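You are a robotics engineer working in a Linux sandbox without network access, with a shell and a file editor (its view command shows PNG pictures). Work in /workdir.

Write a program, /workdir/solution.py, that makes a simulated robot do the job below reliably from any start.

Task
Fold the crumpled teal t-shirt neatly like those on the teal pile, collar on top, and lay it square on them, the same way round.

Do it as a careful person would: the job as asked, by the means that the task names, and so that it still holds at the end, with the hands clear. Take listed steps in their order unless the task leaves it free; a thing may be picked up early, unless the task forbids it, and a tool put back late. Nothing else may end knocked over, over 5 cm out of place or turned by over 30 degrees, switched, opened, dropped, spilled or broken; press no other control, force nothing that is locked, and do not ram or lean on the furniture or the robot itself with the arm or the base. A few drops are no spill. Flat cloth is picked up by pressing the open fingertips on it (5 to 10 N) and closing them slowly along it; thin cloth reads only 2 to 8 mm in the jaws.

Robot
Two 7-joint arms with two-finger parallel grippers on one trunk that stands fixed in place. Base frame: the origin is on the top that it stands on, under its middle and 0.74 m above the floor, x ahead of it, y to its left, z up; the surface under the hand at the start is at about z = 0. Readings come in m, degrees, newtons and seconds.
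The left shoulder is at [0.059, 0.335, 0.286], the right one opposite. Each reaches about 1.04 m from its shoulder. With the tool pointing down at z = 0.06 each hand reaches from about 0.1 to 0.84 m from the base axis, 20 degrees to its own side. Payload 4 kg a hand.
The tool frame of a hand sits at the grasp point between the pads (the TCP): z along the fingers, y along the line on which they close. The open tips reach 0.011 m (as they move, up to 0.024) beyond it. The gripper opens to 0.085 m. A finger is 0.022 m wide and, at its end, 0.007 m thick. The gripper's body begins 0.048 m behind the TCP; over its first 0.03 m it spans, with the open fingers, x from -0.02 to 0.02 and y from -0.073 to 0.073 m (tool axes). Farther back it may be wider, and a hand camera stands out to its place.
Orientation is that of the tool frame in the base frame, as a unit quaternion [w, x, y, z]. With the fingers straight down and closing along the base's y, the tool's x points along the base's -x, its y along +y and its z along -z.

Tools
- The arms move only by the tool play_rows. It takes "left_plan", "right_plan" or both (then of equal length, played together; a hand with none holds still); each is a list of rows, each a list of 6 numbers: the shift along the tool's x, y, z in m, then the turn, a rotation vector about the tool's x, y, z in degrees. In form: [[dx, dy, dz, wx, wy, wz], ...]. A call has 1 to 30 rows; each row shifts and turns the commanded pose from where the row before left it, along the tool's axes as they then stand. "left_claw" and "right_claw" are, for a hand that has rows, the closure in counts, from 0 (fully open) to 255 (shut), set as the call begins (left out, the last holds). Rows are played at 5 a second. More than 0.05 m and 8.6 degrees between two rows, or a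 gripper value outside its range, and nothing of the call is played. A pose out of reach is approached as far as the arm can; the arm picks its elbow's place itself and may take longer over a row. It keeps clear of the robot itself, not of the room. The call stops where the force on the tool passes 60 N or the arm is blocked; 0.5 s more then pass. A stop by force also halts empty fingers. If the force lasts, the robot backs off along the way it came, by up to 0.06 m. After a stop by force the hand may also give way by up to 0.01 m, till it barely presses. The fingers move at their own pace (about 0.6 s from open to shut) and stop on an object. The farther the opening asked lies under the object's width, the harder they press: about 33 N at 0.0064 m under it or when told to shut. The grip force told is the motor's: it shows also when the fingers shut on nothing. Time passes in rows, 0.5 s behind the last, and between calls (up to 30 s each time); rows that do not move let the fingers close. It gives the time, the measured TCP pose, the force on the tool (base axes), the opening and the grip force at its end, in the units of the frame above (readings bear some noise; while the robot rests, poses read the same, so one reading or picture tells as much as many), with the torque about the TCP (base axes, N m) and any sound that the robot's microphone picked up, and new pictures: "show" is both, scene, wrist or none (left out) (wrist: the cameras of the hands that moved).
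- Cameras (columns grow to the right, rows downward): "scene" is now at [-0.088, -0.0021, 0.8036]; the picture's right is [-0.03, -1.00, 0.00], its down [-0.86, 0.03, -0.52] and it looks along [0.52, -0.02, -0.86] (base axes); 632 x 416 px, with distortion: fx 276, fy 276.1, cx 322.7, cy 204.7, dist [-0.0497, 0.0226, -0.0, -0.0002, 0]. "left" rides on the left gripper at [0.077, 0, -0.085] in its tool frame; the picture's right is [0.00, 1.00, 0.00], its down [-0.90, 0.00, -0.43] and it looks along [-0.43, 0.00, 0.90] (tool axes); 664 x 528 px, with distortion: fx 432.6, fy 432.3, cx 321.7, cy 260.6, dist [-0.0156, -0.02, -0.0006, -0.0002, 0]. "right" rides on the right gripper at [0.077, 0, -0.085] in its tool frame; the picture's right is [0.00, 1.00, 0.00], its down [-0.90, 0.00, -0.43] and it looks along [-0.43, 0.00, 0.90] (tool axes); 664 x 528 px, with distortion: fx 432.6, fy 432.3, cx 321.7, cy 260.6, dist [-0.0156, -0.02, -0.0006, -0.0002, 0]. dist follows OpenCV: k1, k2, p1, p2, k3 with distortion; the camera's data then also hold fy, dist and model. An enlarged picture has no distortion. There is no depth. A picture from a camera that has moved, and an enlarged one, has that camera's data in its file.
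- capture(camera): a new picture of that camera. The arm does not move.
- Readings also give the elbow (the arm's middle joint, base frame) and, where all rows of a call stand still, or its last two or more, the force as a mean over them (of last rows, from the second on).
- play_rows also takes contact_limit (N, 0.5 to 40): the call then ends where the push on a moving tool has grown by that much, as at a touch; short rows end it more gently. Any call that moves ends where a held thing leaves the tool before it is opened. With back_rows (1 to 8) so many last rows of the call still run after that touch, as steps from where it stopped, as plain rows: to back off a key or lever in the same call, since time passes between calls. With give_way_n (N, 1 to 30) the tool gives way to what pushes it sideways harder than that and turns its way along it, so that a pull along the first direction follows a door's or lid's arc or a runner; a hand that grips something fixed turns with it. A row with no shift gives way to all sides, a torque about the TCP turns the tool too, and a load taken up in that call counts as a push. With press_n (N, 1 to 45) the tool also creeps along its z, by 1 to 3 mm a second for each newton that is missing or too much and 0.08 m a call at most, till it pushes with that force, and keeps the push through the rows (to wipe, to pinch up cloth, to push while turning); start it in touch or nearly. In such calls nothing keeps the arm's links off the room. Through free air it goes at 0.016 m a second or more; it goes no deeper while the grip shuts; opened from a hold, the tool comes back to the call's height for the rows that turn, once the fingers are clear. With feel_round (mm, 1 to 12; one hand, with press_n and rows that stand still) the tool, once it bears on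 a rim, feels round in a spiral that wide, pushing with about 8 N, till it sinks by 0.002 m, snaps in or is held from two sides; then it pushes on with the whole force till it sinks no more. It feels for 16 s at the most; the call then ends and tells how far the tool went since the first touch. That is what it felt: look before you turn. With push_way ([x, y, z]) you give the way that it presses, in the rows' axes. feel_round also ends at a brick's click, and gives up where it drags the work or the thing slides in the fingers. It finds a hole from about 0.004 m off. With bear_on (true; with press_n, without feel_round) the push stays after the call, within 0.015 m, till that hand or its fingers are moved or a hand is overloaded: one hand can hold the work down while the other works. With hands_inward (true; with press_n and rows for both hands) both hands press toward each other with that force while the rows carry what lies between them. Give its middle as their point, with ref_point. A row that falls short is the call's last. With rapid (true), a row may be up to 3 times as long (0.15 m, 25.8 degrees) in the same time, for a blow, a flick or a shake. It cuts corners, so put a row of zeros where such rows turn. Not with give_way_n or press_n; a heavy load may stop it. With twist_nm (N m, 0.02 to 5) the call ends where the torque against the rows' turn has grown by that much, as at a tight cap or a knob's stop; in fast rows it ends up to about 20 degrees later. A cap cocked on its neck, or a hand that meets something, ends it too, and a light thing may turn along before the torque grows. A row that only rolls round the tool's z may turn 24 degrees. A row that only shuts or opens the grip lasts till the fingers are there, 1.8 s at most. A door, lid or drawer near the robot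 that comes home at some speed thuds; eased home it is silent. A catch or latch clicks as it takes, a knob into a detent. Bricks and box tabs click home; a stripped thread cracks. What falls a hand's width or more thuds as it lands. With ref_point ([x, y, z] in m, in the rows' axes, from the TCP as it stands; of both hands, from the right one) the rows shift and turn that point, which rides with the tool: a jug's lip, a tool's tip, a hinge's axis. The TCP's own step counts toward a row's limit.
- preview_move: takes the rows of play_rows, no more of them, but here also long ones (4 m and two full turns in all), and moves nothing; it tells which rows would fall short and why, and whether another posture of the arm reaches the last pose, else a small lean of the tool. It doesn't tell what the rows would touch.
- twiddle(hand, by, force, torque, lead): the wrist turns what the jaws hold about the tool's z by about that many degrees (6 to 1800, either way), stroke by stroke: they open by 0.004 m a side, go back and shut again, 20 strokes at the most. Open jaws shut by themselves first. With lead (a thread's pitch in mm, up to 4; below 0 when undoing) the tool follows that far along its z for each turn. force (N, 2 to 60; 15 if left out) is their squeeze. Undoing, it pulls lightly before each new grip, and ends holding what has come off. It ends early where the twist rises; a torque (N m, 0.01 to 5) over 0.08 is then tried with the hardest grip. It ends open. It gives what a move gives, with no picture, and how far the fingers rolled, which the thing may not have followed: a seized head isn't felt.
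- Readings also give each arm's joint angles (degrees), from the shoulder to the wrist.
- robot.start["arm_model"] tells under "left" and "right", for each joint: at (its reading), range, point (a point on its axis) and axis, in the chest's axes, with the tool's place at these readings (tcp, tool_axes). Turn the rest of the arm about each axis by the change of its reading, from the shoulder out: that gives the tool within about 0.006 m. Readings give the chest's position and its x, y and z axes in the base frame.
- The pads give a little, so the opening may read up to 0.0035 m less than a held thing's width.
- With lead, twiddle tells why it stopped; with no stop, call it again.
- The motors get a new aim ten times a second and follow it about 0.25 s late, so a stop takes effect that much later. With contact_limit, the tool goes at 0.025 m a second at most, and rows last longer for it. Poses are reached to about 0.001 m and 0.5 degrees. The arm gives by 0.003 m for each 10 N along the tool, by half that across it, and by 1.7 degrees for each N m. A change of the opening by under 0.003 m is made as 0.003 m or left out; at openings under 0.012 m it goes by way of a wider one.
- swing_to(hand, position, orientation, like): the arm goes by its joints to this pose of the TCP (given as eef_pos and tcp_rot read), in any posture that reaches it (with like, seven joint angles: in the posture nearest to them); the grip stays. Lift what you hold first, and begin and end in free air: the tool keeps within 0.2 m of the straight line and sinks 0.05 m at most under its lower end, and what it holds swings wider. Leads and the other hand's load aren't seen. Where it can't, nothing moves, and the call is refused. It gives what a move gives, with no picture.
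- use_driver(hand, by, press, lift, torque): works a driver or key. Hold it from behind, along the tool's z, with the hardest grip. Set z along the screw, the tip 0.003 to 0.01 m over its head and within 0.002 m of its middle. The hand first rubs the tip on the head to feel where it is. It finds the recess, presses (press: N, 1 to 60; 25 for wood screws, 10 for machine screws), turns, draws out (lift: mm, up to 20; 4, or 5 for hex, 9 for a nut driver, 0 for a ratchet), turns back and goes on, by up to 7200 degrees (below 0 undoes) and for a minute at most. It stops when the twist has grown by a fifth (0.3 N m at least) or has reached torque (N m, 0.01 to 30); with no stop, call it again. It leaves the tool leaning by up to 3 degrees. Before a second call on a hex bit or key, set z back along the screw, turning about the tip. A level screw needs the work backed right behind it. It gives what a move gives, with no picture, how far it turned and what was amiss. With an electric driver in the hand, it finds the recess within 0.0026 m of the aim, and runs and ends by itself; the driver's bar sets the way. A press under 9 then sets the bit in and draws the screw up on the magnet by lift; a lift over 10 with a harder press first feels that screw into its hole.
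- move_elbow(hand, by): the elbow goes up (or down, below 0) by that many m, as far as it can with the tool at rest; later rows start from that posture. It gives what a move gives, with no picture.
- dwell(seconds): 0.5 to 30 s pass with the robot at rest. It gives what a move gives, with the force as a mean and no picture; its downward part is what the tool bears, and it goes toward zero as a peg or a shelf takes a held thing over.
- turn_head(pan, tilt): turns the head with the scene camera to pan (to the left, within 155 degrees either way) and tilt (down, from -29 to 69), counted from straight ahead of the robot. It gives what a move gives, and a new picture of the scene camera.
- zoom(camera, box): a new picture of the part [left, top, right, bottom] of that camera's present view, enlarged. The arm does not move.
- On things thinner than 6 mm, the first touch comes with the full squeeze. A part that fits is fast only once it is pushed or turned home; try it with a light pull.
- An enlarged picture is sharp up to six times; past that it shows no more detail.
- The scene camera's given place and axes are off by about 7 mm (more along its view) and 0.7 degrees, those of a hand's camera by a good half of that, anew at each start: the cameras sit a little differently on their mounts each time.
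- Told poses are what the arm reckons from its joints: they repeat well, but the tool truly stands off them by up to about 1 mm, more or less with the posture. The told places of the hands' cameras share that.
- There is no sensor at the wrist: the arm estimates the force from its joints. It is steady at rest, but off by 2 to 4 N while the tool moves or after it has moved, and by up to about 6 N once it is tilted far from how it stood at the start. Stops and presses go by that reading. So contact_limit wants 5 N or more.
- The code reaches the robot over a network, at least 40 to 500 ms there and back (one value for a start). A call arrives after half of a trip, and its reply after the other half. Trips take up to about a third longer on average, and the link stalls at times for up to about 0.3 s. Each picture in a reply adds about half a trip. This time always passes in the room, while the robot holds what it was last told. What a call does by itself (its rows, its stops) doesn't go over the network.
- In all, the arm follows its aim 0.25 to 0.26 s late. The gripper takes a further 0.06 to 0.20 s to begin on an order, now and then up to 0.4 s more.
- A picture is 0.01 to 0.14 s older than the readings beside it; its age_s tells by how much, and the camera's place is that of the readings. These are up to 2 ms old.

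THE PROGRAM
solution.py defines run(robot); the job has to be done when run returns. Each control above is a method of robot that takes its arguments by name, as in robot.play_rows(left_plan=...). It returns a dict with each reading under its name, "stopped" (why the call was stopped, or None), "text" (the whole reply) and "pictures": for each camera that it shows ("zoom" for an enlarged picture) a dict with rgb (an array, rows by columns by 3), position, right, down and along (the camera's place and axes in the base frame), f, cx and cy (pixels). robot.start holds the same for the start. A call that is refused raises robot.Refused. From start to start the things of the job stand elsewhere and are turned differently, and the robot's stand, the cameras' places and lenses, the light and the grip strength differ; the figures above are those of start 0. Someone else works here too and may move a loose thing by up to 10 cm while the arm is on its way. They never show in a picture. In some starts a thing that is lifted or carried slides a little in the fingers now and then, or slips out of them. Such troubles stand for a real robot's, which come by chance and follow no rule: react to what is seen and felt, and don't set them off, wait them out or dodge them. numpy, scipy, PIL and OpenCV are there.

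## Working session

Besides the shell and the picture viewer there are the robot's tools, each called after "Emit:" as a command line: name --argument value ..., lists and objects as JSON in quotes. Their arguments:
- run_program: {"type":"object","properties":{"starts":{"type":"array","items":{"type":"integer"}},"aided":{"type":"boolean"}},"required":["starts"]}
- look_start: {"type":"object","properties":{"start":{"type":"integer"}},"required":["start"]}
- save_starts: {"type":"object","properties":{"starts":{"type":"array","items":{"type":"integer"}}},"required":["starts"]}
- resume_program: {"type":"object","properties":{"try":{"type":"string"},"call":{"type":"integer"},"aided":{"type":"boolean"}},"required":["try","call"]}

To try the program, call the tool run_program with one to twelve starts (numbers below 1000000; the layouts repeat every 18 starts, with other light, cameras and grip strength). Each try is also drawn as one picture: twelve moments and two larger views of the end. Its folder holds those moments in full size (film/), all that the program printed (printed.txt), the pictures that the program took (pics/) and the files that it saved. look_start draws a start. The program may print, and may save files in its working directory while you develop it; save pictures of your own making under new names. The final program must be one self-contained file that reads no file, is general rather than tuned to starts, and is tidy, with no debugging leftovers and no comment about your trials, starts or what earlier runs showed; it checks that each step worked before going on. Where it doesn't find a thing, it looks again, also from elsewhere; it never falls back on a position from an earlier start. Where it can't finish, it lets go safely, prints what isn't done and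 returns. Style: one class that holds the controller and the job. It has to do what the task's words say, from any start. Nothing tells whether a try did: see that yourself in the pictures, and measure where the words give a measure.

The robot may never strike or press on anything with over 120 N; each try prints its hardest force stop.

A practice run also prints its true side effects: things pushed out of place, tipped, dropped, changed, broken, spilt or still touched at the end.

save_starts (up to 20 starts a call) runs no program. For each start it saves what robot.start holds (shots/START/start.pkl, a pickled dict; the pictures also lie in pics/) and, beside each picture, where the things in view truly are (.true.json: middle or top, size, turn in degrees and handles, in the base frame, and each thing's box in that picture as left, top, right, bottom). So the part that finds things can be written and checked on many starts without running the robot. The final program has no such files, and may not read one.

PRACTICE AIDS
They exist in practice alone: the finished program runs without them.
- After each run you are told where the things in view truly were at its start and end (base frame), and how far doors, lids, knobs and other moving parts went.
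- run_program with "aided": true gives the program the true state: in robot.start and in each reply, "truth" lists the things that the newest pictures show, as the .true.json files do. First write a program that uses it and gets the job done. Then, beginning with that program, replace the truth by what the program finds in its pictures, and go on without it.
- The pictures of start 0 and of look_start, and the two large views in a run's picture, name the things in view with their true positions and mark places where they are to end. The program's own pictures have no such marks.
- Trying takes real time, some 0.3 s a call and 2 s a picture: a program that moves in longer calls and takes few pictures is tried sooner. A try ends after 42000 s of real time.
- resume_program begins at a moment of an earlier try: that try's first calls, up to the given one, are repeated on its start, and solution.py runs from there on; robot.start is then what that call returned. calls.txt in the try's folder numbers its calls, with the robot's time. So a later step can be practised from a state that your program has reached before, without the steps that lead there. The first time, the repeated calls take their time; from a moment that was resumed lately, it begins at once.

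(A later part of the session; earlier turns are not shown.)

```bash
cd /workdir; sed -n 1,430p src/p4_class.py
```

```text
class ShirtFolder:
    """The controller and the job. A step that goes wrong raises RuntimeError; the job then lets go and looks again."""

    V = dict(swing=0.03, low=0.016)

    def __init__(self, robot):
        self.robot = robot
        self.reply = robot.start
        self.mounts = {name: np.zeros(6) for name in ('scene', *HANDS)}
        self.pose = {}
        for hand in HANDS:
            forearm = bearing(np.subtract(self.reply[f'{hand}_eef_pos'], self.reply[f'{hand}_elbow']))
            self.pose[hand] = read_pose(self.reply, hand, forearm - SIDE[hand] * self.joints(hand)[6])
        self.holding = set()
        # How far it is from each place to where a wall may stand and to the pile, and how high the pile is
        self.space = SimpleNamespace(walls=np.ones(SHAPE), pile=np.ones(SHAPE), top=0.0)
        self.scene = self.seen = self.table = self.room = self.pile = self.hub = self.expected = self.places = None
        self.place = self.collar_angle = None       # known from the time that the shirt has been laid out flat
        self.folding = self.on_pile = False
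        self.roughness = np.inf                     # that of the last flat lay since the shirt was drawn out
        self.draws = self.lays = self.flat_lays = self.setbacks = 0

    # ------------------------------------------------------------ moving

    @property
    def width(self):
        """The width to fold the shirt to; it spreads a little as it is laid on the pile."""
        return self.pile.width - 0.013

    @property
    def length(self):
        """The length to fold the shirt to; it too grows a little."""
        return self.pile.length - 0.01

    @property
    def grips(self):
        """How far left of its middle the hands take an end of the shirt once its sides are folded."""
        return np.array([1, -1]) * (self.width / 2 - 0.02)

    def joints(self, hand):
        return np.array(self.reply[f'{hand}_joint angles'])

    def move(self, ways, step=0.048, opening=None, **options):
        """Plays the rows that lead each hand through its poses; with a contact_limit a touch ends them."""
        if opening is not None:
            options.update({f'{hand}_claw': round(255 * (1 - opening / FULL_OPENING)) for hand in ways})
        ahead = in_rows(self.pose, ways, step)
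        shortfalls = 0
        while shortfalls < 4 and (count := min(30, len(next(iter(ahead.values()))))):
            rows = {f'{hand}_plan': rows_between([self.pose[hand], *poses[:count]]) for hand, poses in ahead.items()}
            self.reply = self.robot.play_rows(**rows, **options)
            if not self.reply['stopped'] and 'out of reach' not in self.reply['text']:
                self.pose.update({hand: poses[count - 1] for hand, poses in ahead.items()})
                ahead = {hand: poses[count:] for hand, poses in ahead.items()}
                continue
            self.read_poses(ways)
            if self.reply['stopped']:
                if 'contact_limit' in options:
                    return
                raise RuntimeError(self.reply['stopped'])
            shortfalls += 1
            scale = [1, 1, 1, 0.002, 0.002, 0.002]
            off = sum(distance(poses[:count] * scale, self.pose[hand] * scale) for hand, poses in ahead.items())
            rest = {hand: poses[off.argmin() + 1 + shortfalls:] for hand, poses in ahead.items()}
            ahead = in_rows(self.pose, rest, step)
        if max(distance(self.pose[hand][:3], way[-1][:3]) for hand, way in ways.items()) > 0.025:
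            raise RuntimeError('a hand fell short of its pose')

    def read_poses(self, hands):
        self.pose.update({hand: read_pose(self.reply, hand, self.pose[hand][3]) for hand in hands})

    def set_jaws(self, hands, opening):
        self.move({hand: [self.pose[hand]] for hand in hands}, opening=opening)

    def is_clear(self, legs, least):
        """Whether the arms keep this margin, or the one that they have now, in going these ways one after the other."""
        poses = {hand: self.pose[hand][None] for hand in HANDS}
        for ways in legs:
            rows = in_rows({hand: poses[hand][-1] for hand in ways}, ways, 0.04)
            count = len(next(iter(rows.values())))
            poses = {hand: np.vstack([poses[hand], rows.get(hand, poses[hand][[-1] * count])]) for hand in HANDS}
        models = self.robot.start['arm_model']
        balls, margins = zip(*(followed(hand, poses[hand], self.space, models[hand], self.joints(hand)) for hand in HANDS))
        margins = np.column_stack([*margins, gap(*balls) - 0.004])
        return (margins > np.minimum(least, margins[0] - 0.002)).all()

    def candidates(self, choices, give, leasts=LEAST_MARGINS, tries=None, **options):
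        """Pairs of a plan for these choices and a margin to try it with, in order; a tight margin adds to the cost."""
        for comfort in COMFORTS:
            found = plans(choices, give, self.pose, self.space, comfort, **options)[:tries]
            yield from sorted(itertools.product(found, leasts), key=lambda pair: pair[0].cost - 3000 * pair[1])

    def first_clear(self, choices, give, trouble, **options):
        """The easiest plan for these choices that the arms can follow from where they are."""
        for plan, least in self.candidates(choices, give, **options):
            if self.is_clear([plan.tracks], least):
                return plan
        raise RuntimeError(trouble)

    def route(self, goals, least, then=()):
        """Legs that take empty hands to their goals, together or in turn; None if they, or the ways then, are not clear."""
        orders = [[list(goals)]]
        if len(goals) > 1:
            orders += [[[hand] for hand in order] for order in itertools.permutations(goals)]
        for order in orders:
            at, legs = dict(self.pose), []
            for hands in order:
                arches = {hand: orbit(hand, at[hand], goals[hand], 6) for hand in hands}
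                for arch in arches.values():
                    arch[:, 2] = np.maximum(arch[:, 2], 0.12)
                arches = plans([(arches, 0)], [CARRYING] * 6, at, self.space, least=-np.inf)[0].tracks
                legs.append({hand: [*arches[hand], goals[hand]] for hand in hands})
                at.update({hand: goals[hand] for hand in hands})
            if self.is_clear(legs, least):
                return legs if not then or self.is_clear([*legs, *then], least) else None
        return None

    def go(self, goals, opening=None):
        """Takes empty hands to their goals; False if there is no clear way."""
        legs = next(filter(None, (self.route(goals, least) for least in LEAST_MARGINS)), [])
        for leg in legs:
            self.move(leg, opening=opening)
        return bool(legs)

    def approach(self, choices, give, leasts=LEAST_MARGINS, tries=8):
        """The easiest plan for these choices that has a clear way, with the legs that lead above its start; or None."""
        choices = [({hand: np.vstack([track[0] + [0, 0, 0.07, 0, 0, 0], track]) for hand, track in tracks.items()}, extra)
                   for tracks, extra in choices]
        for plan, least in self.candidates(choices, [give[0], *give], leasts, tries, regrip=True):
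            legs = self.route({hand: track[0] for hand, track in plan.tracks.items()}, least, then=[plan.tracks])
            if legs:
                tracks = {hand: track[1:] for hand, track in plan.tracks.items()}
                return SimpleNamespace(legs=legs, tracks=tracks, choice=plan.choice, cost=plan.cost)
        return None

    def park(self):
        """Takes the empty hands out of the scene camera's view of the work, with their elbows up."""
        goals = {hand: PARK[hand] + [0, 0, 0, np.clip(self.pose[hand][3], -100, 100), 0, 0]
                 for hand in HANDS if hand not in self.holding}
        away = {hand: goal for hand, goal in goals.items() if distance(self.pose[hand][:3], goal[:3]) > 0.01}
        if away and self.go(away):
            self.read_poses(away)
        for hand, goal in goals.items():
            if distance(self.pose[hand][:3], goal[:3]) > 0.01 or abs(self.joints(hand)[2]) > 15:
                axes = tool_axes(goal)
                self.reply = self.robot.swing_to(hand=hand, position=(goal[:3] - TIP * axes[:, 2]).tolist(),
                                                 orientation=np.roll(Rotation.from_matrix(axes).as_quat(), 1).tolist(),
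                                                 like=[-4, 0, 0, 98, 0, 82, float(-SIDE[hand] * goal[3])])
                self.pose[hand] = read_pose(self.reply, hand, goal[3])

    def let_go(self):
        """Lowers what the hands hold onto the table, opens them and parks them."""
        hands = list(self.holding)
        if hands:
            if max(self.pose[hand][2] for hand in hands) > 0.09:
                with contextlib.suppress(RuntimeError):
                    self.lower(hands)
            self.set_jaws(hands, 0.05)
            self.holding.clear()
        low = {hand: [pose + [0, 0, 0.12 - pose[2], 0, 0, 0]] for hand, pose in self.pose.items() if pose[2] < 0.1}
        if low:
            self.move(low)
        self.park()

    def lower(self, hands):
        """Brings these hands down over the middle of the free table, or as near to it as they get."""
        over = self.hub - np.mean([self.pose[hand][:2] for hand in hands], 0)
        choices = [({hand: np.array([[*(self.pose[hand][:2] + share * over), z, self.pose[hand][3], 0, 0]
                                     for z in (max(self.pose[hand][2], 0.2), 0.07)]) for hand in hands}, 30 * (1 - share))
                   for share in (1, 0.6, 0.3, 0)]
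        self.move(self.first_clear(choices, [DANGLING] * 2, 'the hands cannot come down', least=-0.02).tracks)

    # ------------------------------------------------------------ holding cloth

    def pinch(self, plan, opening, shape, layers=2, base=0.0):
        """Pinches the cloth at the start of a plan's tracks."""
        if not plan:
            raise RuntimeError('the hands cannot reach the cloth there')
        for leg in plan.legs:
            self.move(leg, opening=opening)
        if shape and self.setbacks < 3 and self.has_moved(shape):
            raise RuntimeError('the shirt has been moved')
        ways = {}
        for hand, track in plan.tracks.items():
            low = base - 0.0043 + 0.7 * LAYER * layers + corner_drop(track[0])
            ways[hand] = [np.r_[track[0, :2], low + above, track[0, 3:]] for above in (0.025, 0.006, 0)]
        self.move(ways)
        self.holding |= set(ways)
        self.set_jaws(ways, 0)
        self.check_hold()

    def check_hold(self):
        if any(self.reply[f'{hand}_opening'] < 0.0009 for hand in self.holding):
            raise RuntimeError('a hand has no cloth')

    def carry(self, tracks, step=0.045):
        self.move(tracks, step)
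        self.check_hold()

    def set_down(self, tracks, opening, step=0.045):
        """Carries the cloth along withdrawn tracks, lets go of it and parks."""
        tracks = {hand: track + np.outer(corner_drop(track), [0, 0, 1, 0, 0, 0]) for hand, track in tracks.items()}
        self.carry({hand: track[:-2] for hand, track in tracks.items()}, step)
        self.set_jaws(tracks, opening)
        self.holding.clear()
        self.move({hand: track[-2:] for hand, track in tracks.items()}, 0.02)
        self.park()

    # ------------------------------------------------------------ looking

    def capture(self, camera):
        return remounted(self.robot.capture(camera=camera)['pictures'][camera], self.mounts[camera])

    def aim_head(self, pan):
        self.reply = self.robot.turn_head(pan=pan, tilt=62)
        self.scene = self.reply['pictures']['scene']

    def zoom(self, points):
        """An enlarged scene picture that shows these points."""
        pixels = project(self.scene, points)
        size = np.array(self.scene['rgb'].shape[1::-1]) - 1
        box = np.r_[np.clip(pixels.min(0), 0, size - 40), np.clip(pixels.max(0), 40, size)]
        picture = self.robot.zoom(camera='scene', box=[int(value) for value in box])['pictures']['zoom']
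        return remounted(picture, self.mounts['scene'])

    def zoom_round(self, centre, radius):
        return self.zoom(at_height(ring(centre, radius), 0.0))

    def look_down(self, point, angle=None):
        """A picture from a hand's camera straight above this point; with an angle, its long side runs that way."""
        choices = []
        for hand, turn in itertools.product(HANDS, range(-150, 180, 30)):
            azimuth = bearing(point - SHOULDER[hand][:2]) + turn
            pose = np.r_[point, 0.47, azimuth, 17 * heading(azimuth)]
            pose[:3] -= tool_axes(pose) @ [0.077, 0, -0.085 - TIP]
            if angle is None or abs(heading(azimuth) @ heading(angle)) < 0.4:
                choices.append(({hand: pose[None]}, 0))
        for plan in plans(choices, [(RIGID, 4, 4)], self.pose, self.space):
            (hand, track), = plan.tracks.items()
            if self.go({hand: track[0]}, FULL_OPENING):
                return self.capture(hand)
        raise RuntimeError('no camera gets above that place')

    def other_views(self):
        """Pictures of the table from further places, for a thing that has not been found."""
        for pan in (45, -45):
            self.aim_head(pan)
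            picture = self.capture('scene')
            self.aim_head(0)
            yield picture
        for point in ([0.3, 0.55], [0.3, -0.55], [0.3, 0.15], [0.3, -0.15]):
            if sample(self.table, point) > 0:
                picture = self.look_down(np.array(point))
                self.park()
                yield picture

    def shapes_in(self, picture, z, least=0.008, beside_pile=False):
        """The teal things that a picture shows on the table, taken to lie at height z; the largest first."""
        image = top_view(picture, z)
        unseen = morph(image.max(-1) == 0, cv2.MORPH_DILATE, 0.005)
        if beside_pile:
            rays = np.vstack([at_height(self.pile.corners, top) for top in (0, self.pile.top)]) - picture['position']
            hidden = picture['position'] + rays * (z - picture['position'][2]) / rays[:, 2:]
            image[morph(filled(hidden[:, :2]), cv2.MORPH_DILATE, 0.012)] = 0
        masks = [mask for mask in cloth_patches(image, least) if np.median(self.table[mask]) > 0]
        shapes = [shape_of(mask, image) for mask in masks]
        for shape in shapes:
            shape.z, shape.whole = z, not (shape.mask & unseen).any()
        return shapes

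    def find_shirt(self):
        """The shirt's shape on the table; the smaller it is, the higher its edges are taken to lie."""
        def pictures():
            yield self.zoom_round(self.expected, 0.33)
            yield self.zoom_round(self.hub, 0.7)
            yield from self.other_views()

        for picture in pictures():
            for shirt in self.shapes_in(picture, 0.004, beside_pile=True)[:1]:
                if not shirt.whole or picture['f'] < 450:
                    picture = self.zoom_round(shirt.centre, 0.38)
                height = np.clip(0.0005 / shirt.area, 0.004, 0.012)
                shirt = (self.shapes_in(picture, height, beside_pile=True) or [shirt])[0]
                self.expected = shirt.centre
                return shirt
        raise RuntimeError('the shirt is nowhere in sight')

    def seen_from_above(self, frame):
        """The frame of a folded shirt, measured from straight above, where its thickness does not distort it."""
        picture = self.look_down(frame.shape.centre, frame.angle)
        self.park()
        for shape in self.shapes_in(picture, frame.shape.z, beside_pile=True)[:1]:
            if shape.whole and 0.82 < shape.area / frame.shape.area < 1.1:
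                return SimpleNamespace(**{**vars(squared_up(shape, frame.angle)), 'shape': frame.shape})
        return frame

    def has_moved(self, shape):
        """Whether cloth now shows where the picture of this shape had none."""
        now = self.shapes_in(self.zoom_round(shape.centre, 0.33), shape.z, 0.002, beside_pile=True)
        before = np.any([shape.mask, shape.image.max(-1) == 0, *cloth_patches(shape.image, 0.0005)], 0)
        before = morph(before, cv2.MORPH_DILATE, 0.006)
        return sum((other.mask & ~before).sum() for other in now) * CELL ** 2 > 0.0007

    def pile_has_moved(self):
        """Whether the pile's print lies elsewhere, or bare table shows where the pile stood."""
        picture, stood = self.zoom_round(self.pile.centre, 0.3), filled(self.pile.corners)
        marks = cell_points(np.argwhere(print_mask(top_view(picture, self.pile.top)) & stood))
        if len(marks) * CELL ** 2 > 0.7 * self.pile.printed and distance(marks.mean(0), self.pile.mark) > 0.016:
            return True
        return wood_mask(top_view(picture, self.pile.top / 2))[stood].mean() > 0.1

    # ------------------------------------------------------------ getting to know the table

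    def calibrate(self):
        """Finds how the cameras sit on their mounts, from views of the table's grain; returns those views."""
        views = []
        first = {hand: np.sign(self.pose[hand][3]) for hand in HANDS}
        for x, y, turn, lean in ((0.41, 0.24, 65, 0), (0.42, 0.22, 0, 15), (0.38, 0.25, -65, 0)):
            goals = {hand: np.array([x, y * SIDE[hand], 0.33, turn * first[hand], lean, 0]) for hand in HANDS}
            if not self.go(goals, FULL_OPENING):
                self.park()
                self.go(goals, FULL_OPENING)
            views += [(hand, self.capture(hand)) for hand in HANDS]
        self.park()
        views += [('scene', self.zoom_round([0.3, y], 0.3)) for y in (0.18, -0.18)]
        errors, agreeing = mount_errors(views[::-1])
        if agreeing < 20:
            print('The cameras could hardly be checked against each other.')
        self.mounts = errors
        return [remounted(picture, errors[name]) for name, picture in views]

    def survey(self):
        """Checks the cameras and finds the table, the free space round it and the pile."""
        self.mounts = {name: np.zeros(6) for name in self.mounts}
        self.aim_head(0)
        views = self.calibrate()
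        overview = self.capture('scene')
        image = top_view(overview)
        cloth = morph(np.any([np.zeros(SHAPE, bool), *cloth_patches(image, 0.002)], 0), cv2.MORPH_DILATE, 0.012)
        self.seen = largest_part(wood_mask(image) | cloth)
        self.table = depth_in(filled(cell_points(np.argwhere(self.seen)[::20])))
        unwalled = cell_points(np.argwhere(largest_part(self.seen | floor_mask(image, self.seen)))[::20])
        own = [ring(place[hand][:2], 0.17) for place in (SHOULDER, PARK) for hand in HANDS]
        self.space.walls = depth_in(filled(np.vstack([unwalled, *own])))
        self.find_pile([overview, *views])

    def find_pile(self, pictures):
        """Looks for the pile in these and further pictures, and plans the work beside it."""
        tried = []
        for picture in itertools.chain(pictures, self.other_views()):
            for shape in sorted(self.shapes_in(picture, 0.03, 0.002), key=lambda shape: -shape.printed):
                if shape.printed > 0.0002 and all(distance(shape.centre, point) > 0.15 for point in tried):
                    tried.append(shape.centre)
                    if self.measure_pile(shape.centre):
                        self.park()
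                        self.plan_places()
                        return
        raise RuntimeError('the pile is nowhere in sight')

    def measure_pile(self, guess):
        """Measures the pile near this point from above; False if what lies there is none."""
        top, rays = self.pile.top if self.pile else 0.04, []
        aside = 0.0 if self.pile else 0.07 * unit(self.pose['left'][:2] + self.pose['right'][:2] - 2 * guess)
        for _ in range(4):
            point = guess if rays else guess + aside
            picture = self.look_down(point)
            shapes = [shape for shape in self.shapes_in(picture, top - 0.008) if distance(shape.centre, guess) < 0.17]
            shape = max(shapes, key=lambda shape: shape.printed, default=None)
            if shape is None or shape.printed < 0.0003:
                return False
            rays.append((picture['position'], at_height(shape.marks.mean(0), shape.z)))
            guess = box_round(shape.edge)[0]
            if distance(point, guess) < 0.03 and shape.whole:
                break
        if not self.pile and distance(rays[0][0], rays[-1][0]) > 0.04:
            top = np.clip(crossing([rays[0], rays[-1]])[2], 0.015, 0.12)
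            shape = min(self.shapes_in(picture, top - 0.008), key=lambda shape: distance(shape.centre, guess))
        centre, length, width, angle = box_round(shape.edge)
        if shape.area < 0.86 * length * width or not 0.15 < length < 0.3:
            return False
        mark = shape.marks.mean(0)
        angle += 180 * ((mark - centre) @ heading(angle) > 0)
        corners = spot(np.array([[1, 1], [1, -1], [-1, -1], [-1, 1]]) * [length / 2, width / 2], centre, angle)
        self.pile = SimpleNamespace(centre=centre, length=length, width=width, angle=angle, top=top, mark=mark,
                                    origin=centre - length / 2 * heading(angle), corners=corners, printed=shape.printed)
        self.space.pile, self.space.top = -depth_in(filled(corners)), top + 0.004
        return True

    def plan_places(self):
        """Works out where on the free table each way of laying the shirt leaves the next steps within reach."""
        free = self.seen & ~morph(filled(self.pile.corners), cv2.MORPH_DILATE, 0.01)
        for x, y, radius in ((0.06, 0.33, 0.06), (0.06, -0.33, 0.06), (0.0, 0.0, 0.05), (0.04, 0.0, 0.04)):
            free &= ~filled(ring([x, y], radius))
        self.room = depth_in(free)

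        def pair(*points):
            return np.array([[[*point, 0, 0, 0, 0]] for point in points], float)

        def mirrored(*points):
            return np.vstack([points, np.multiply(points, [1, -1])])

        def laying(depth, *offsets):
            return np.array([lay_track(depth, offset) for offset in offsets])

        hanging = np.array([[[0, y, z, 0, 0, 0] for z in (0.1, 0.4)] for y in (0.2, -0.2)])
        self.hub = self.ranked_places(mirrored([-0.13, 0.1], [0.13, 0.1], [0, 0.22]), [hanging], [0])[0].origin
        self.expected = self.hub
        line = self.ranked_places(mirrored([0, 0.03], [0.25, 0.1], [0.44, 0.13], [0.48, 0.04]),
                                  [laying(LINE_DEPTH, 0), pair((0, 0), (0.43, 0.08)), pair((0, 0), (0.43, -0.08))])
        spread = self.ranked_places(mirrored([-0.06, 0], [-0.02, 0.24], [0.14, 0.18], [0.3, 0.16], [0.3, 0]),
                                    [laying(SPREAD_DEPTH, 0.21, -0.21), pair((0.28, 0.15), (0.28, -0.15)),
                                     pair((-0.03, 0.23), (-0.03, -0.23))])
        sides = {side: [(-0.02, 0.162), (0.315, 0.24)] for side in (1, -1)}
        moves = [laying(HEM_DEPTH, 0.145, -0.145), self.hem_tracks([-0.03, -0.03], 0.2)]
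        moves += [self.side_tracks(points, side, [self.width / 2] * 2) for side, points in sides.items()]
        moves += [tracks[:, :1] for tracks in moves[1:]]
        footprint = mirrored([-0.015, 0.16], [-0.015, 0.05], [0.12, 0.16], [0.23, 0.2], [0.3, 0.235], [0.38, 0.14],
                             [0.41, 0.05])
        flat = self.ranked_places(footprint, moves)[:16]
        for place in flat:
            folding = self.folding_cost(place.origin, place.angle, (-0.03, 0.425), sides, LEAST_MARGINS[:1])
            hem = spot([[-0.02, 0.16], [-0.02, -0.16]], place.origin, place.angle)
            stranded = folding == UNREACHABLE and not self.approach(self.hem_lifts(None, hem), LIFTING, LEAST_MARGINS[:1])
            place.cost += folding + 2 * UNREACHABLE * stranded
        for place in spread:
            place.cost *= 3
        self.places = {'line': line, 'spread': spread, 'flat': flat}

    def folding_cost(self, origin, angle, ends, sides, leasts=LEAST_MARGINS):
```

```bash
cd /workdir; sed -n 431,848p src/p4_class.py
```

```text
        """How hard it is to fold and pile a flat shirt that lies here, with these ends and these grips on its sides."""
        hem, top = ends
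        line = top - self.pile.length
        folds = [self.hem_tracks([hem, hem], line)]
        folds += [self.side_tracks(points, side, [self.width / 2] * 2) for side, points in sides.items()]
        tasks = [(fold_choices(tracks, origin, angle), FOLDING) for tracks in folds]
        tasks.append((self.pile_choices(spot([line, 0], origin, angle), angle, self.pile.length, [0, 0]), PILING))
        cost = 0.0
        for choices, give in tasks:
            plan = self.approach(choices, give, leasts)
            if not plan:
                return UNREACHABLE
            cost += plan.cost
        return min(cost, UNREACHABLE - 1)

    def ranked_places(self, footprint, moves, angles=range(-180, 180, 15)):
        """The best origin at each angle for a footprint that must lie free and moves that must be easy, best first."""
        grid = np.stack(np.meshgrid(np.arange(0, 0.66, 0.0125), np.arange(-0.66, 0.66, 0.0125)), -1).reshape(-1, 2)
        places, footprint = [], np.vstack([footprint, (footprint + footprint.mean(0)) / 2, footprint.mean(0)])
        for angle in angles:
            crowding = (np.maximum(1 - sample(self.room, spot(footprint, grid[:, None], angle)) / 0.03, 0) ** 2).sum(1)
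            keep = np.argsort(crowding)[:800]
            cost = crowding[keep] + (distance(spot(footprint.mean(0), grid[keep], angle), [0.33, 0]) / 0.3) ** 2
            for tracks in moves:
                poses = placed(tracks, 0, angle)[:, None] + np.c_[grid[keep], np.zeros((len(keep), 4))][:, None]
                cost = cost + np.min([sum(awkwardness(hand, track, self.space).mean(-1) for hand, track in way.items())
                                      for way in either_way(poses)], 0)
            places.append(SimpleNamespace(origin=grid[keep[cost.argmin()]], angle=angle, cost=cost.min()))
        return sorted(places, key=lambda place: place.cost)

    # ------------------------------------------------------------ spreading the shirt

    def spread(self, shirt):
        """Takes the shirt by the best hold that it offers: its hem, a cuff, or else any tip."""
        hems, slanted = ([hem for hem in found if clear_of_print(shirt, hem)]
                         for found in (hems_of(shirt.edge), slanted_hems_of(shirt.edge)))
        cuffs = cuffs_of(shirt.edge)
        promising = self.lays < MOST_LAYS and self.setbacks < 2 and shirt.area > 0.055
        self.lays += 1
        if promising and hems and shirt.area > 0.07:
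            self.spread_by_hem(shirt, hems[0])
        elif promising and cuffs:
            self.spread_by_cuff(shirt, *cuffs[0])
        elif promising and slanted and self.lays < 3:
            self.spread_by_hem(shirt, slanted[0])
        else:
            self.lays, self.roughness = 0, np.inf
            self.draw_out(shirt)

    def over_table(self, shirt, point):
        """The point, or the nearest one of the shirt that has the table under it."""
        if shirt is None or sample(self.table, point) > 0.006:
            return point
        firm = cell_points(np.argwhere(morph(shirt.mask, cv2.MORPH_ERODE, 0.008) & (self.table > 0.008)))
        return firm[distance(firm, point).argmin()]

    def draw_out(self, shirt):
        """Takes the cloth by a tip, draws it out in a line and spreads it between that tip and the far one."""
        tips = tips_of(shirt)[:3]
        choices, places = [], []
        for (rank, tip), (hand, other) in itertools.product(enumerate(tips), (HANDS, HANDS[::-1])):
            start = np.r_[self.over_table(shirt, tip.point + 0.018 * tip.inward), 0, bearing(tip.inward), 0, 0]
            lays = [placed(lay_track(LINE_DEPTH, 0), place.origin, place.angle) for place in self.places['line']]
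            costs = [place.cost + awkwardness(hand, lay, self.space).mean()
                     + awkwardness(other, lay[1] * [1, 1, 0, 1, 1, 1], self.space)
                     + 8 * max(0, SIDE[hand] * heading(place.angle)[1] + 0.5)
                     for place, lay in zip(self.places['line'], lays)]
            for k in np.argsort(costs)[:2]:
                lays[k][:, 3], lays[k][-1, 2] = start[3], 0.025
                rise = [start + share * (lays[k][0] - start) + [0, 0, 0.06, 0, 0, 0] for share in (0.2, 0.6)]
                choices.append(({hand: np.vstack([start, rise, lays[k]])}, costs[k] + 30 * ((rank - max(self.draws - 1, 0)) % len(tips))))
                places.append(self.places['line'][k])
        self.draws += 1
        plan = self.approach(choices, [GRABBING] + [DANGLING] * 8)
        self.pinch(plan, 0.045, shirt)
        (hand, track), = plan.tracks.items()
        self.carry({hand: track[1:]})
        self.expected = spot([0.22, 0], places[plan.choice].origin, places[plan.choice].angle)
        self.take_far_tip(hand, HANDS[hand == 'left'])
        lifts = self.lifts(self.pose, SPREAD_DEPTH)
        self.carry(self.first_clear(lifts, [CARRYING] * 5, 'the hands cannot lift the cloth', least=-0.012).tracks)
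        self.stretch()
        self.lay('spread')

    def take_far_tip(self, hand, other):
        """Gives the other hand a thin tip at the far end of the cloth that trails from the one."""
        refused = []
        for last in (False, False, True):
            line = self.find_shirt()
            farthest = distance(line.edge, self.pose[hand][:2]).max()
            tips, choices = [], []
            for tip in corners(line.edge, 0.02, 35):
                short = farthest - distance(tip.point, self.pose[hand][:2])
                if short < 0.08:
                    tried = sum(distance(tip.point, point) < 0.04 for point in refused)
                    grip = np.r_[self.over_table(line, tip.point + 0.013 * tip.inward), 0, bearing(tip.inward) + 90, 0, 0]
                    choices.append(({other: grip[None]}, short / 0.02 - tip.turn / 8 + 20 * tried))
                    tips.append(tip.point)
            if not tips:
                raise RuntimeError('the cloth shows no far tip')
            plan = self.approach(choices, [GRABBING])
            self.pinch(plan, 0.034, line)
            if last or self.reply[f'{other}_opening'] < 0.0055:
                return
            refused.append(tips[plan.choice])
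            self.set_jaws([other], 0.034)
            self.holding.discard(other)
            self.move({other: [self.pose[other] + [0, 0, 0.1, 0, 0, 0]]})
            self.park()

    def spread_by_cuff(self, shirt, cuff, sleeve):
        """Spreads the shirt between an open cuff and the end that lies farthest from it, which lays the hem bare."""
        far = shirt.edge[distance(shirt.edge, cuff).argmax()]
        near = shirt.edge[distance(shirt.edge, far) < 0.035]
        inward = unit(near.mean(0) - far + 0.01 * unit(shirt.centre - far))
        grips = [(cuff + 0.014 * sleeve, bearing(sleeve)), (far + 0.018 * inward, bearing(inward))]
        plan = self.approach(self.lift_choices(shirt, grips, SPREAD_DEPTH), [GRABBING] + [CARRYING] * 5, tries=12)
        self.pinch(plan, 0.038, shirt)
        self.carry({hand: track[1:] for hand, track in plan.tracks.items()})
        self.stretch()
        self.lay('spread')

    def hem_lifts(self, shirt, hem):
        """Choices of tracks that take these corners of the hem and hold the shirt up by them."""
        across = unit(hem[1] - hem[0])
        grips = [(corner + HEM_PINCH[1] * left_of(across) + 0.014 * sign * across, bearing(across) + 90)
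                 for corner, sign in zip(hem, (1, -1))]
        return self.lift_choices(shirt, grips, HEM_DEPTH)

    def spread_by_hem(self, shirt, hem):
        """Holds the shirt up by these corners of its hem and lays it out flat on its front."""
        lifts, whole = self.hem_lifts(shirt, hem), []
        for lift, cost in lifts[:2]:
            side = np.sign((lift['right'][0, :2] - lift['left'][0, :2]) @ (hem[1] - hem[0]))
            hanging = {hand: track[-1] for hand, track in lift.items()}
            for way in self.lay_ways(hanging, 'flat', -side if shirt.printed > 0.0002 else side)[:10]:
                whole.append(({hand: np.vstack([lift[hand], way.tracks[hand]]) for hand in HANDS}, cost + way.cost))
        plan = self.approach(whole, LIFTING + LAYING, tries=24) or self.approach(lifts, LIFTING, tries=12)
        self.pinch(plan, HEM_PINCH[0], shirt)
        self.carry({hand: track[1:len(LIFTING)] for hand, track in plan.tracks.items()})
        self.place = self.lay('flat')
        self.collar_angle, self.folding = self.place.angle, False
        self.flat_lays += 1

    def lifts(self, start, depth):
        """Choices of tracks from these poses to where the hands hold cloth up, side by side over the free table."""
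        line, high = start['left'][:2] - start['right'][:2], depth + 0.05
        span, heights = min(np.linalg.norm(line), 0.4), [0.1, 0.2, high / 2 + 0.13, high, high]
        return [(swing_tracks(start, side_by_side(self.hub + [ahead, 0], span), heights),
                 40 * ahead + (wrapped(bearing(line) - 90) / 90) ** 2) for ahead in (0, 0.04, 0.08)]

    def lift_choices(self, shirt, grips, depth):
        """The lifts from two (point, closing angle) grips, by either hand, with the grips as their first poses."""
        starts = either_way([np.r_[self.over_table(shirt, point), 0, closing + 90, 0, 0] for point, closing in grips])
        return [({hand: np.vstack([start[hand], tracks[hand]]) for hand in HANDS}, cost)
                for lifts in zip(*(self.lifts(start, depth) for start in starts))
                for start, (tracks, cost) in zip(starts, lifts)]

    def stretch(self):
        """Moves the hands apart till the cloth between them is taut."""
        slack = 0.5 - distance(self.pose['left'][:2], self.pose['right'][:2])
        apart = {hand: [self.pose[hand] + [0, SIDE[hand] * slack / 2, 0, 0, 0, 0]] for hand in HANDS}
        self.move(apart, 0.01, contact_limit=5)
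        self.check_hold()

    def front_faces_robot(self):
        """Whether the scene camera sees the print on the cloth that hangs between the hands."""
        middle = (self.pose['left'][:3] + self.pose['right'][:3]) / 2
        chest = [middle + [0, y, z] for y, z in itertools.product((-0.14, 0.14), (0.04 - middle[2], -0.03))]
        picture = self.zoom(chest)
        image, decoy = picture['rgb'].copy(), project(picture, at_height(ring(self.pile.mark, 0.05), self.pile.top))
        cv2.fillConvexPoly(image, cv2.convexHull(decoy.astype(np.int32)), (0, 0, 0))
        return shows_print(image)

    def lay_ways(self, hanging, kind, front_down):
        """Ways to lay cloth from these poses at a place of this kind, the likeliest first.

        front_down is the side of a place (1 left, -1 right) that the left hand is on when the front comes to lie below.
        """
        depth, lean, slack = (HEM_DEPTH, 25, -0.005) if kind == 'flat' else (SPREAD_DEPTH, 0, 0.012)
        span, ways = distance(hanging['left'][:2], hanging['right'][:2]) - slack, []
        for place, side in itertools.product(self.places[kind], (1, -1)):
            lays = {hand: placed(withdrawn(lay_track(depth, side * SIDE[hand] * span / 2, lean)), place.origin, place.angle)
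                    for hand in HANDS}
            heights = np.linspace(hanging['left'][2], depth + 0.04, 4)
            swing = swing_tracks(hanging, {hand: lays[hand][0] for hand in HANDS}, heights)
            for hand in HANDS:
                lays[hand][:, 3] = swing[hand][-1, 3]
            ways.append(SimpleNamespace(tracks={hand: np.vstack([swing[hand][1:-1], lays[hand]]) for hand in HANDS},
                                        cost=place.cost + (100 if kind == 'flat' else 12) * (side != front_down),
                                        place=place, turn=wrapped(place.angle - 90 + 90 * side),
                                        middle=spot([depth / 2, 0], place.origin, place.angle)))
        return sorted(ways, key=lambda way: way.cost + (way.turn / 65) ** 4)

    def lay(self, kind):
        """Lays the hanging cloth, front down if it can be done, at a place of this kind, and returns the place."""
        ways = self.lay_ways(self.pose, kind, 1 if self.front_faces_robot() else -1)[:32]
        plan = self.first_clear([(way.tracks, way.cost) for way in ways], LAYING, 'there is no place to lay the cloth')
        self.expected = ways[plan.choice].middle
        self.set_down(plan.tracks, 0.035)
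        return ways[plan.choice].place

    # ------------------------------------------------------------ folding

    def roughness_of(self, frame):
        """Below 1 where a spread shirt shows its full length and width, its collar and both its shoulders."""
        neck, misfit = neck_in(frame)
        drop = frame.length - profile(frame, (1, 0), neck + np.array([-1, 1]) * self.width / 2).min()
        return max((SHIRT_LENGTH - frame.length) / 0.022, (SHIRT_WIDTH - frame.width) / 0.013,
                   misfit / 0.0055, drop / 0.04, abs(neck) / 0.015)

    def fold_on(self, frame):
        """Takes the next step in folding the shirt; False if it lies as no step of the folding should leave it."""
        long, flanks = frame.length > 0.375, [flank(frame, side)[1] for side in (1, -1)]
        if frame.shape.printed > 0.0002:
            return False
        if not self.folding or (long and frame.width > 0.28):
            return self.begin_folding(frame)
        if long and frame.width > self.pile.width + 0.035:
            along, out = flank(frame, 1)
            folded = np.array([np.median(out[abs(along - at) < 0.05]) for at in (0.09, 0.32)])
            self.fold_side(frame, -1, self.width - [0, 2 * TAPER] - folded)
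            return True
        if max(out.max() - np.median(out) for out in flanks) > STICKING_OUT:
            return False
        if abs(sum(np.median(out) for out in flanks) - self.width) > SIZE_TOLERANCE:
            return False
        if long:
            self.fold_hem(frame)
        elif abs(frame.length - self.length) < SIZE_TOLERANCE:
            self.put_on_pile(frame)
        else:
            return False
        return True

    def begin_folding(self, frame):
        """Folds the first side of a flat shirt; False if it has to be laid anew."""
        before, self.roughness = self.roughness, self.roughness_of(frame)
        if self.roughness > min(1 + 0.06 * self.flat_lays, 1.6):
            if self.roughness > np.clip(0.9 * before, 1.7, 3.2):
                self.lays = MOST_LAYS
            return False
        sides = {side: side_grips(frame, side) for side in (1, -1)}
        if self.folding_cost(frame.origin, frame.angle, (0, frame.length), sides) == UNREACHABLE:
            self.place.cost += 20
            return False
        self.folding = True
        self.fold_side(frame, 1, neck_in(frame)[0] + self.width / 2 - [0, TAPER])
        return True

    def fold(self, frame, tracks, opening, layers):
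        plan = self.approach(fold_choices(tracks, frame.origin, frame.angle), FOLDING)
        self.pinch(plan, opening, frame.shape, layers)
        self.set_down({hand: track[1:] for hand, track in plan.tracks.items()}, 0.022, 0.03)

    def side_tracks(self, points, side, lines):
        """Tracks, in the shirt's frame, that fold a side's (along, out) points at the hem and the sleeve in.

        lines tells how far out the fold is to run at each.
        """
        def track(point, line, inset, lean):
            along, out = point
            end = 2 * line - out + inset + 0.85 * SIDE_PINCH[0] - 0.003
            return fold_track((along, side * (out - inset)), (along, side * end), 90, lean, 0.7, 0.009)

        hem, sleeve = track(points[0], lines[0], SIDE_PINCH[1], 0), track(points[1], lines[1], 0.013, 30)
        return np.array([wiped(hem, 0.006), withdrawn(sleeve)])

    def fold_side(self, frame, side, lines):
        """Folds a side in by its hem and its sleeve."""
        self.fold(frame, self.side_tracks(side_grips(frame, side), side, lines), SIDE_PINCH[0], 2)

    def hem_tracks(self, ends, line):
        """Tracks, in the shirt's frame, that fold the hem, which ends here on the left and right, up over a line."""
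        opening, inset = STRIP_PINCH
        tracks = [fold_track((end + inset, across), (2 * line - end - inset - 0.85 * opening + 0.006, across),
                             0, 0, 0.75, 0.018) for end, across in zip(ends, self.grips)]
        return np.array([wiped(track, 0.002) for track in tracks])

    def fold_hem(self, frame):
        """Folds the hem up to the shoulders."""
        tracks = self.hem_tracks(near_end(frame, self.grips), frame.length - self.length - 0.01)
        self.fold(frame, tracks, STRIP_PINCH[0], 4)

    # ------------------------------------------------------------ piling

    def pile_choices(self, origin, angle, length, ends):
        """Choices of tracks that hang the folded shirt from its fold and draw it over the pile, collar up.

        ends tells how far along its frame the fold lies at the left and the right grip.
        """
        pile, inset, low = self.pile, PACKET_PINCH[1], self.V['low']
        depth = length - inset - 0.015
        high, end = depth + pile.top + 0.06, (pile.length + length) / 2 - depth - 0.004
        choices = []
        for side, bulge, beyond in itertools.product((1, -1), (0, 0.12), (0.035, 0.012)):
            if side * heading(pile.angle)[0] > 0.5:
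                continue
            start = end + depth + beyond
            down = [(start, high, 0), (start, depth + pile.top, 4), (start - 0.06, depth + pile.top - 0.025, 6),
                    (end + depth / 2 - 0.02, depth / 2 + pile.top + 0.015, 14), (end + 0.02, pile.top + 0.045, 20),
                    (end, pile.top + low, 20), (end - 0.04, pile.top + low, 20), (end - 0.045, pile.top + 0.11, 8)]
            lift, put = {}, {}
            for hand, out, fold in zip(HANDS[::side], self.grips, ends):
                track = [[along, -out, z, 0, lean, 0] for along, z, lean in down]
                put[hand] = reaching_across(hand, placed(track, pile.origin, pile.angle))
                inward = np.clip(0.5 * put[hand][-3, 4:] @ left_of(heading(pile.angle)), -20, 20)
                up = [(fold + inset, 0), (0.045, 0.06), (0.12, 0.16), (0.16, high)]
                lift[hand] = placed([[along, out, z, 90, 0, -inward] for along, z in up], origin, angle)
            poses = [{hand: part[hand][k] for hand in HANDS} for part, k in ((lift, -1), (put, 0))]
            tracks = swing_tracks(*poses, [high] * 5)
            for hand, swing in tracks.items():
                swing[:, 0] += bulge * np.array([0, 0.7, 1, 0.9, 0])
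                put[hand][:, 3] = swing[-1, 3]
                tracks[hand] = np.vstack([lift[hand], reaching_across(hand, swing[1:-1]), put[hand]])
            choices.append((tracks, 5 * bulge + 150 * (0.035 - beyond)))
        return choices

    def put_on_pile(self, packet):
        if not self.measure_pile(self.pile.centre):
            self.park()
            self.find_pile([self.capture('scene')])
        self.park()
        ends = near_end(packet, self.grips) + 0.004 * self.setbacks
        plan = self.approach(self.pile_choices(packet.origin, packet.angle, packet.length, ends), PILING)
        self.pinch(plan, PACKET_PINCH[0], packet.shape, 8)
        if self.setbacks < 2 and min(self.reply[f'{hand}_opening'] for hand in HANDS) < 0.005:
            raise RuntimeError('a hand holds only the outer layers')
        self.collar_angle, self.on_pile = None, True
        self.carry({hand: track[1:4] for hand, track in plan.tracks.items()}, 0.035)
        self.carry({hand: track[4:8] for hand, track in plan.tracks.items()}, self.V['swing'])
        self.set_down({hand: track[8:] for hand, track in plan.tracks.items()}, 0.022, 0.025)

    def lies_square(self, top):
        """Whether the shape of what lies on the pile keeps to the pile's edges and shows the print in its place."""
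        pile = self.pile
        edge, size = spot(top.edge - pile.origin, 0, -pile.angle), np.array([pile.length, pile.width])
        frame = SimpleNamespace(edge=edge, length=edge[:, 0].max())
        beyond = (abs(edge - [pile.length / 2, 0]) - size / 2).max()
        sticking_out = max(flank(frame, side)[1].max() - np.median(flank(frame, side)[1]) for side in (1, -1))
        if beyond > 0.022 or (np.ptp(edge, axis=0) - size).max() > 0.028 or sticking_out > 0.015:
            return False
        along, across = spot(top.marks.mean(0) - pile.mark, 0, -pile.angle) if top.printed > 0.0005 else (1, 1)
        return -0.015 < along < 0.04 and abs(across) < 0.028

    def check_pile(self):
        """The closing words if the job ends here; a shirt that lies askew is taken off again while there is time."""
        pile = self.pile
        picture = self.look_down(pile.centre)
        self.park()
        shapes = [shape for shape in self.shapes_in(picture, pile.top + 0.014) if distance(shape.centre, pile.centre) < 0.2]
        beside = self.shapes_in(self.zoom_round(self.hub, 0.7), 0.004, 0.015, beside_pile=True)
        if beside or not shapes:
            self.on_pile = False
            return None
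        top = min(shapes, key=lambda shape: distance(shape.centre, pile.centre))
        if self.lies_square(top):
            return 'The shirt lies folded on the pile.'
        if self.reply['t'] > LAST_RESTART:
            return 'Not done: the shirt is on the pile, but does not lie square on it.'
        self.take_off_pile(top)
        return None

    def take_off_pile(self, top):
        choices = [({hand: np.array([[*top.centre, z, self.pile.angle + turn, 0, 0] for z in (self.pile.top, 0.2, 0.4)])}, 0)
                   for hand, turn in itertools.product(HANDS, (0, 90))]
        plan = self.approach(choices, [GRABBING] + [DANGLING] * 2)
        self.pinch(plan, 0.05, None, 8, self.pile.top + 0.004)
        self.carry({hand: track[1:] for hand, track in plan.tracks.items()})
        self.on_pile = False
        self.let_go()

    # ------------------------------------------------------------ the job

    def advance(self):
        """Looks how things lie and takes the step that is due; returns the closing words once the job has ended."""
        if self.places is None:
            self.survey()
        if self.on_pile:
            return self.check_pile()
        if self.pile_has_moved():
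            self.find_pile([self.capture('scene')])
        shirt = self.find_shirt()
        if self.collar_angle is not None and self.setbacks >= 3:
            self.place.cost += 20
        elif self.collar_angle is not None:
            frame = squared_up(shirt, self.collar_angle)
            if abs(frame.width - self.width) < 0.035:
                frame = self.seen_from_above(frame)
            self.collar_angle = frame.angle
            if self.fold_on(frame):
                return None
        self.collar_angle = None
        if self.reply['t'] > TIME_LIMIT:
            return 'Not done: the shirt is not folded and not on the pile.'
        self.spread(shirt)
        return None

    def work(self):
        troubles = (RuntimeError, ValueError, IndexError, self.robot.Refused)
        for _ in range(STEP_LIMIT):
            try:
                if words := self.advance():
                    print(words)
                    return
                self.setbacks = 0
            except troubles as trouble:
                print(f'Starting this step again: {trouble}')
                self.setbacks += 1
                with contextlib.suppress(*troubles):
                    self.let_go()
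            if self.setbacks > 8:
                break
        print('Not done: the shirt was not seen to lie folded on the pile.')


def run(robot):
    ShirtFolder(robot).work()
```

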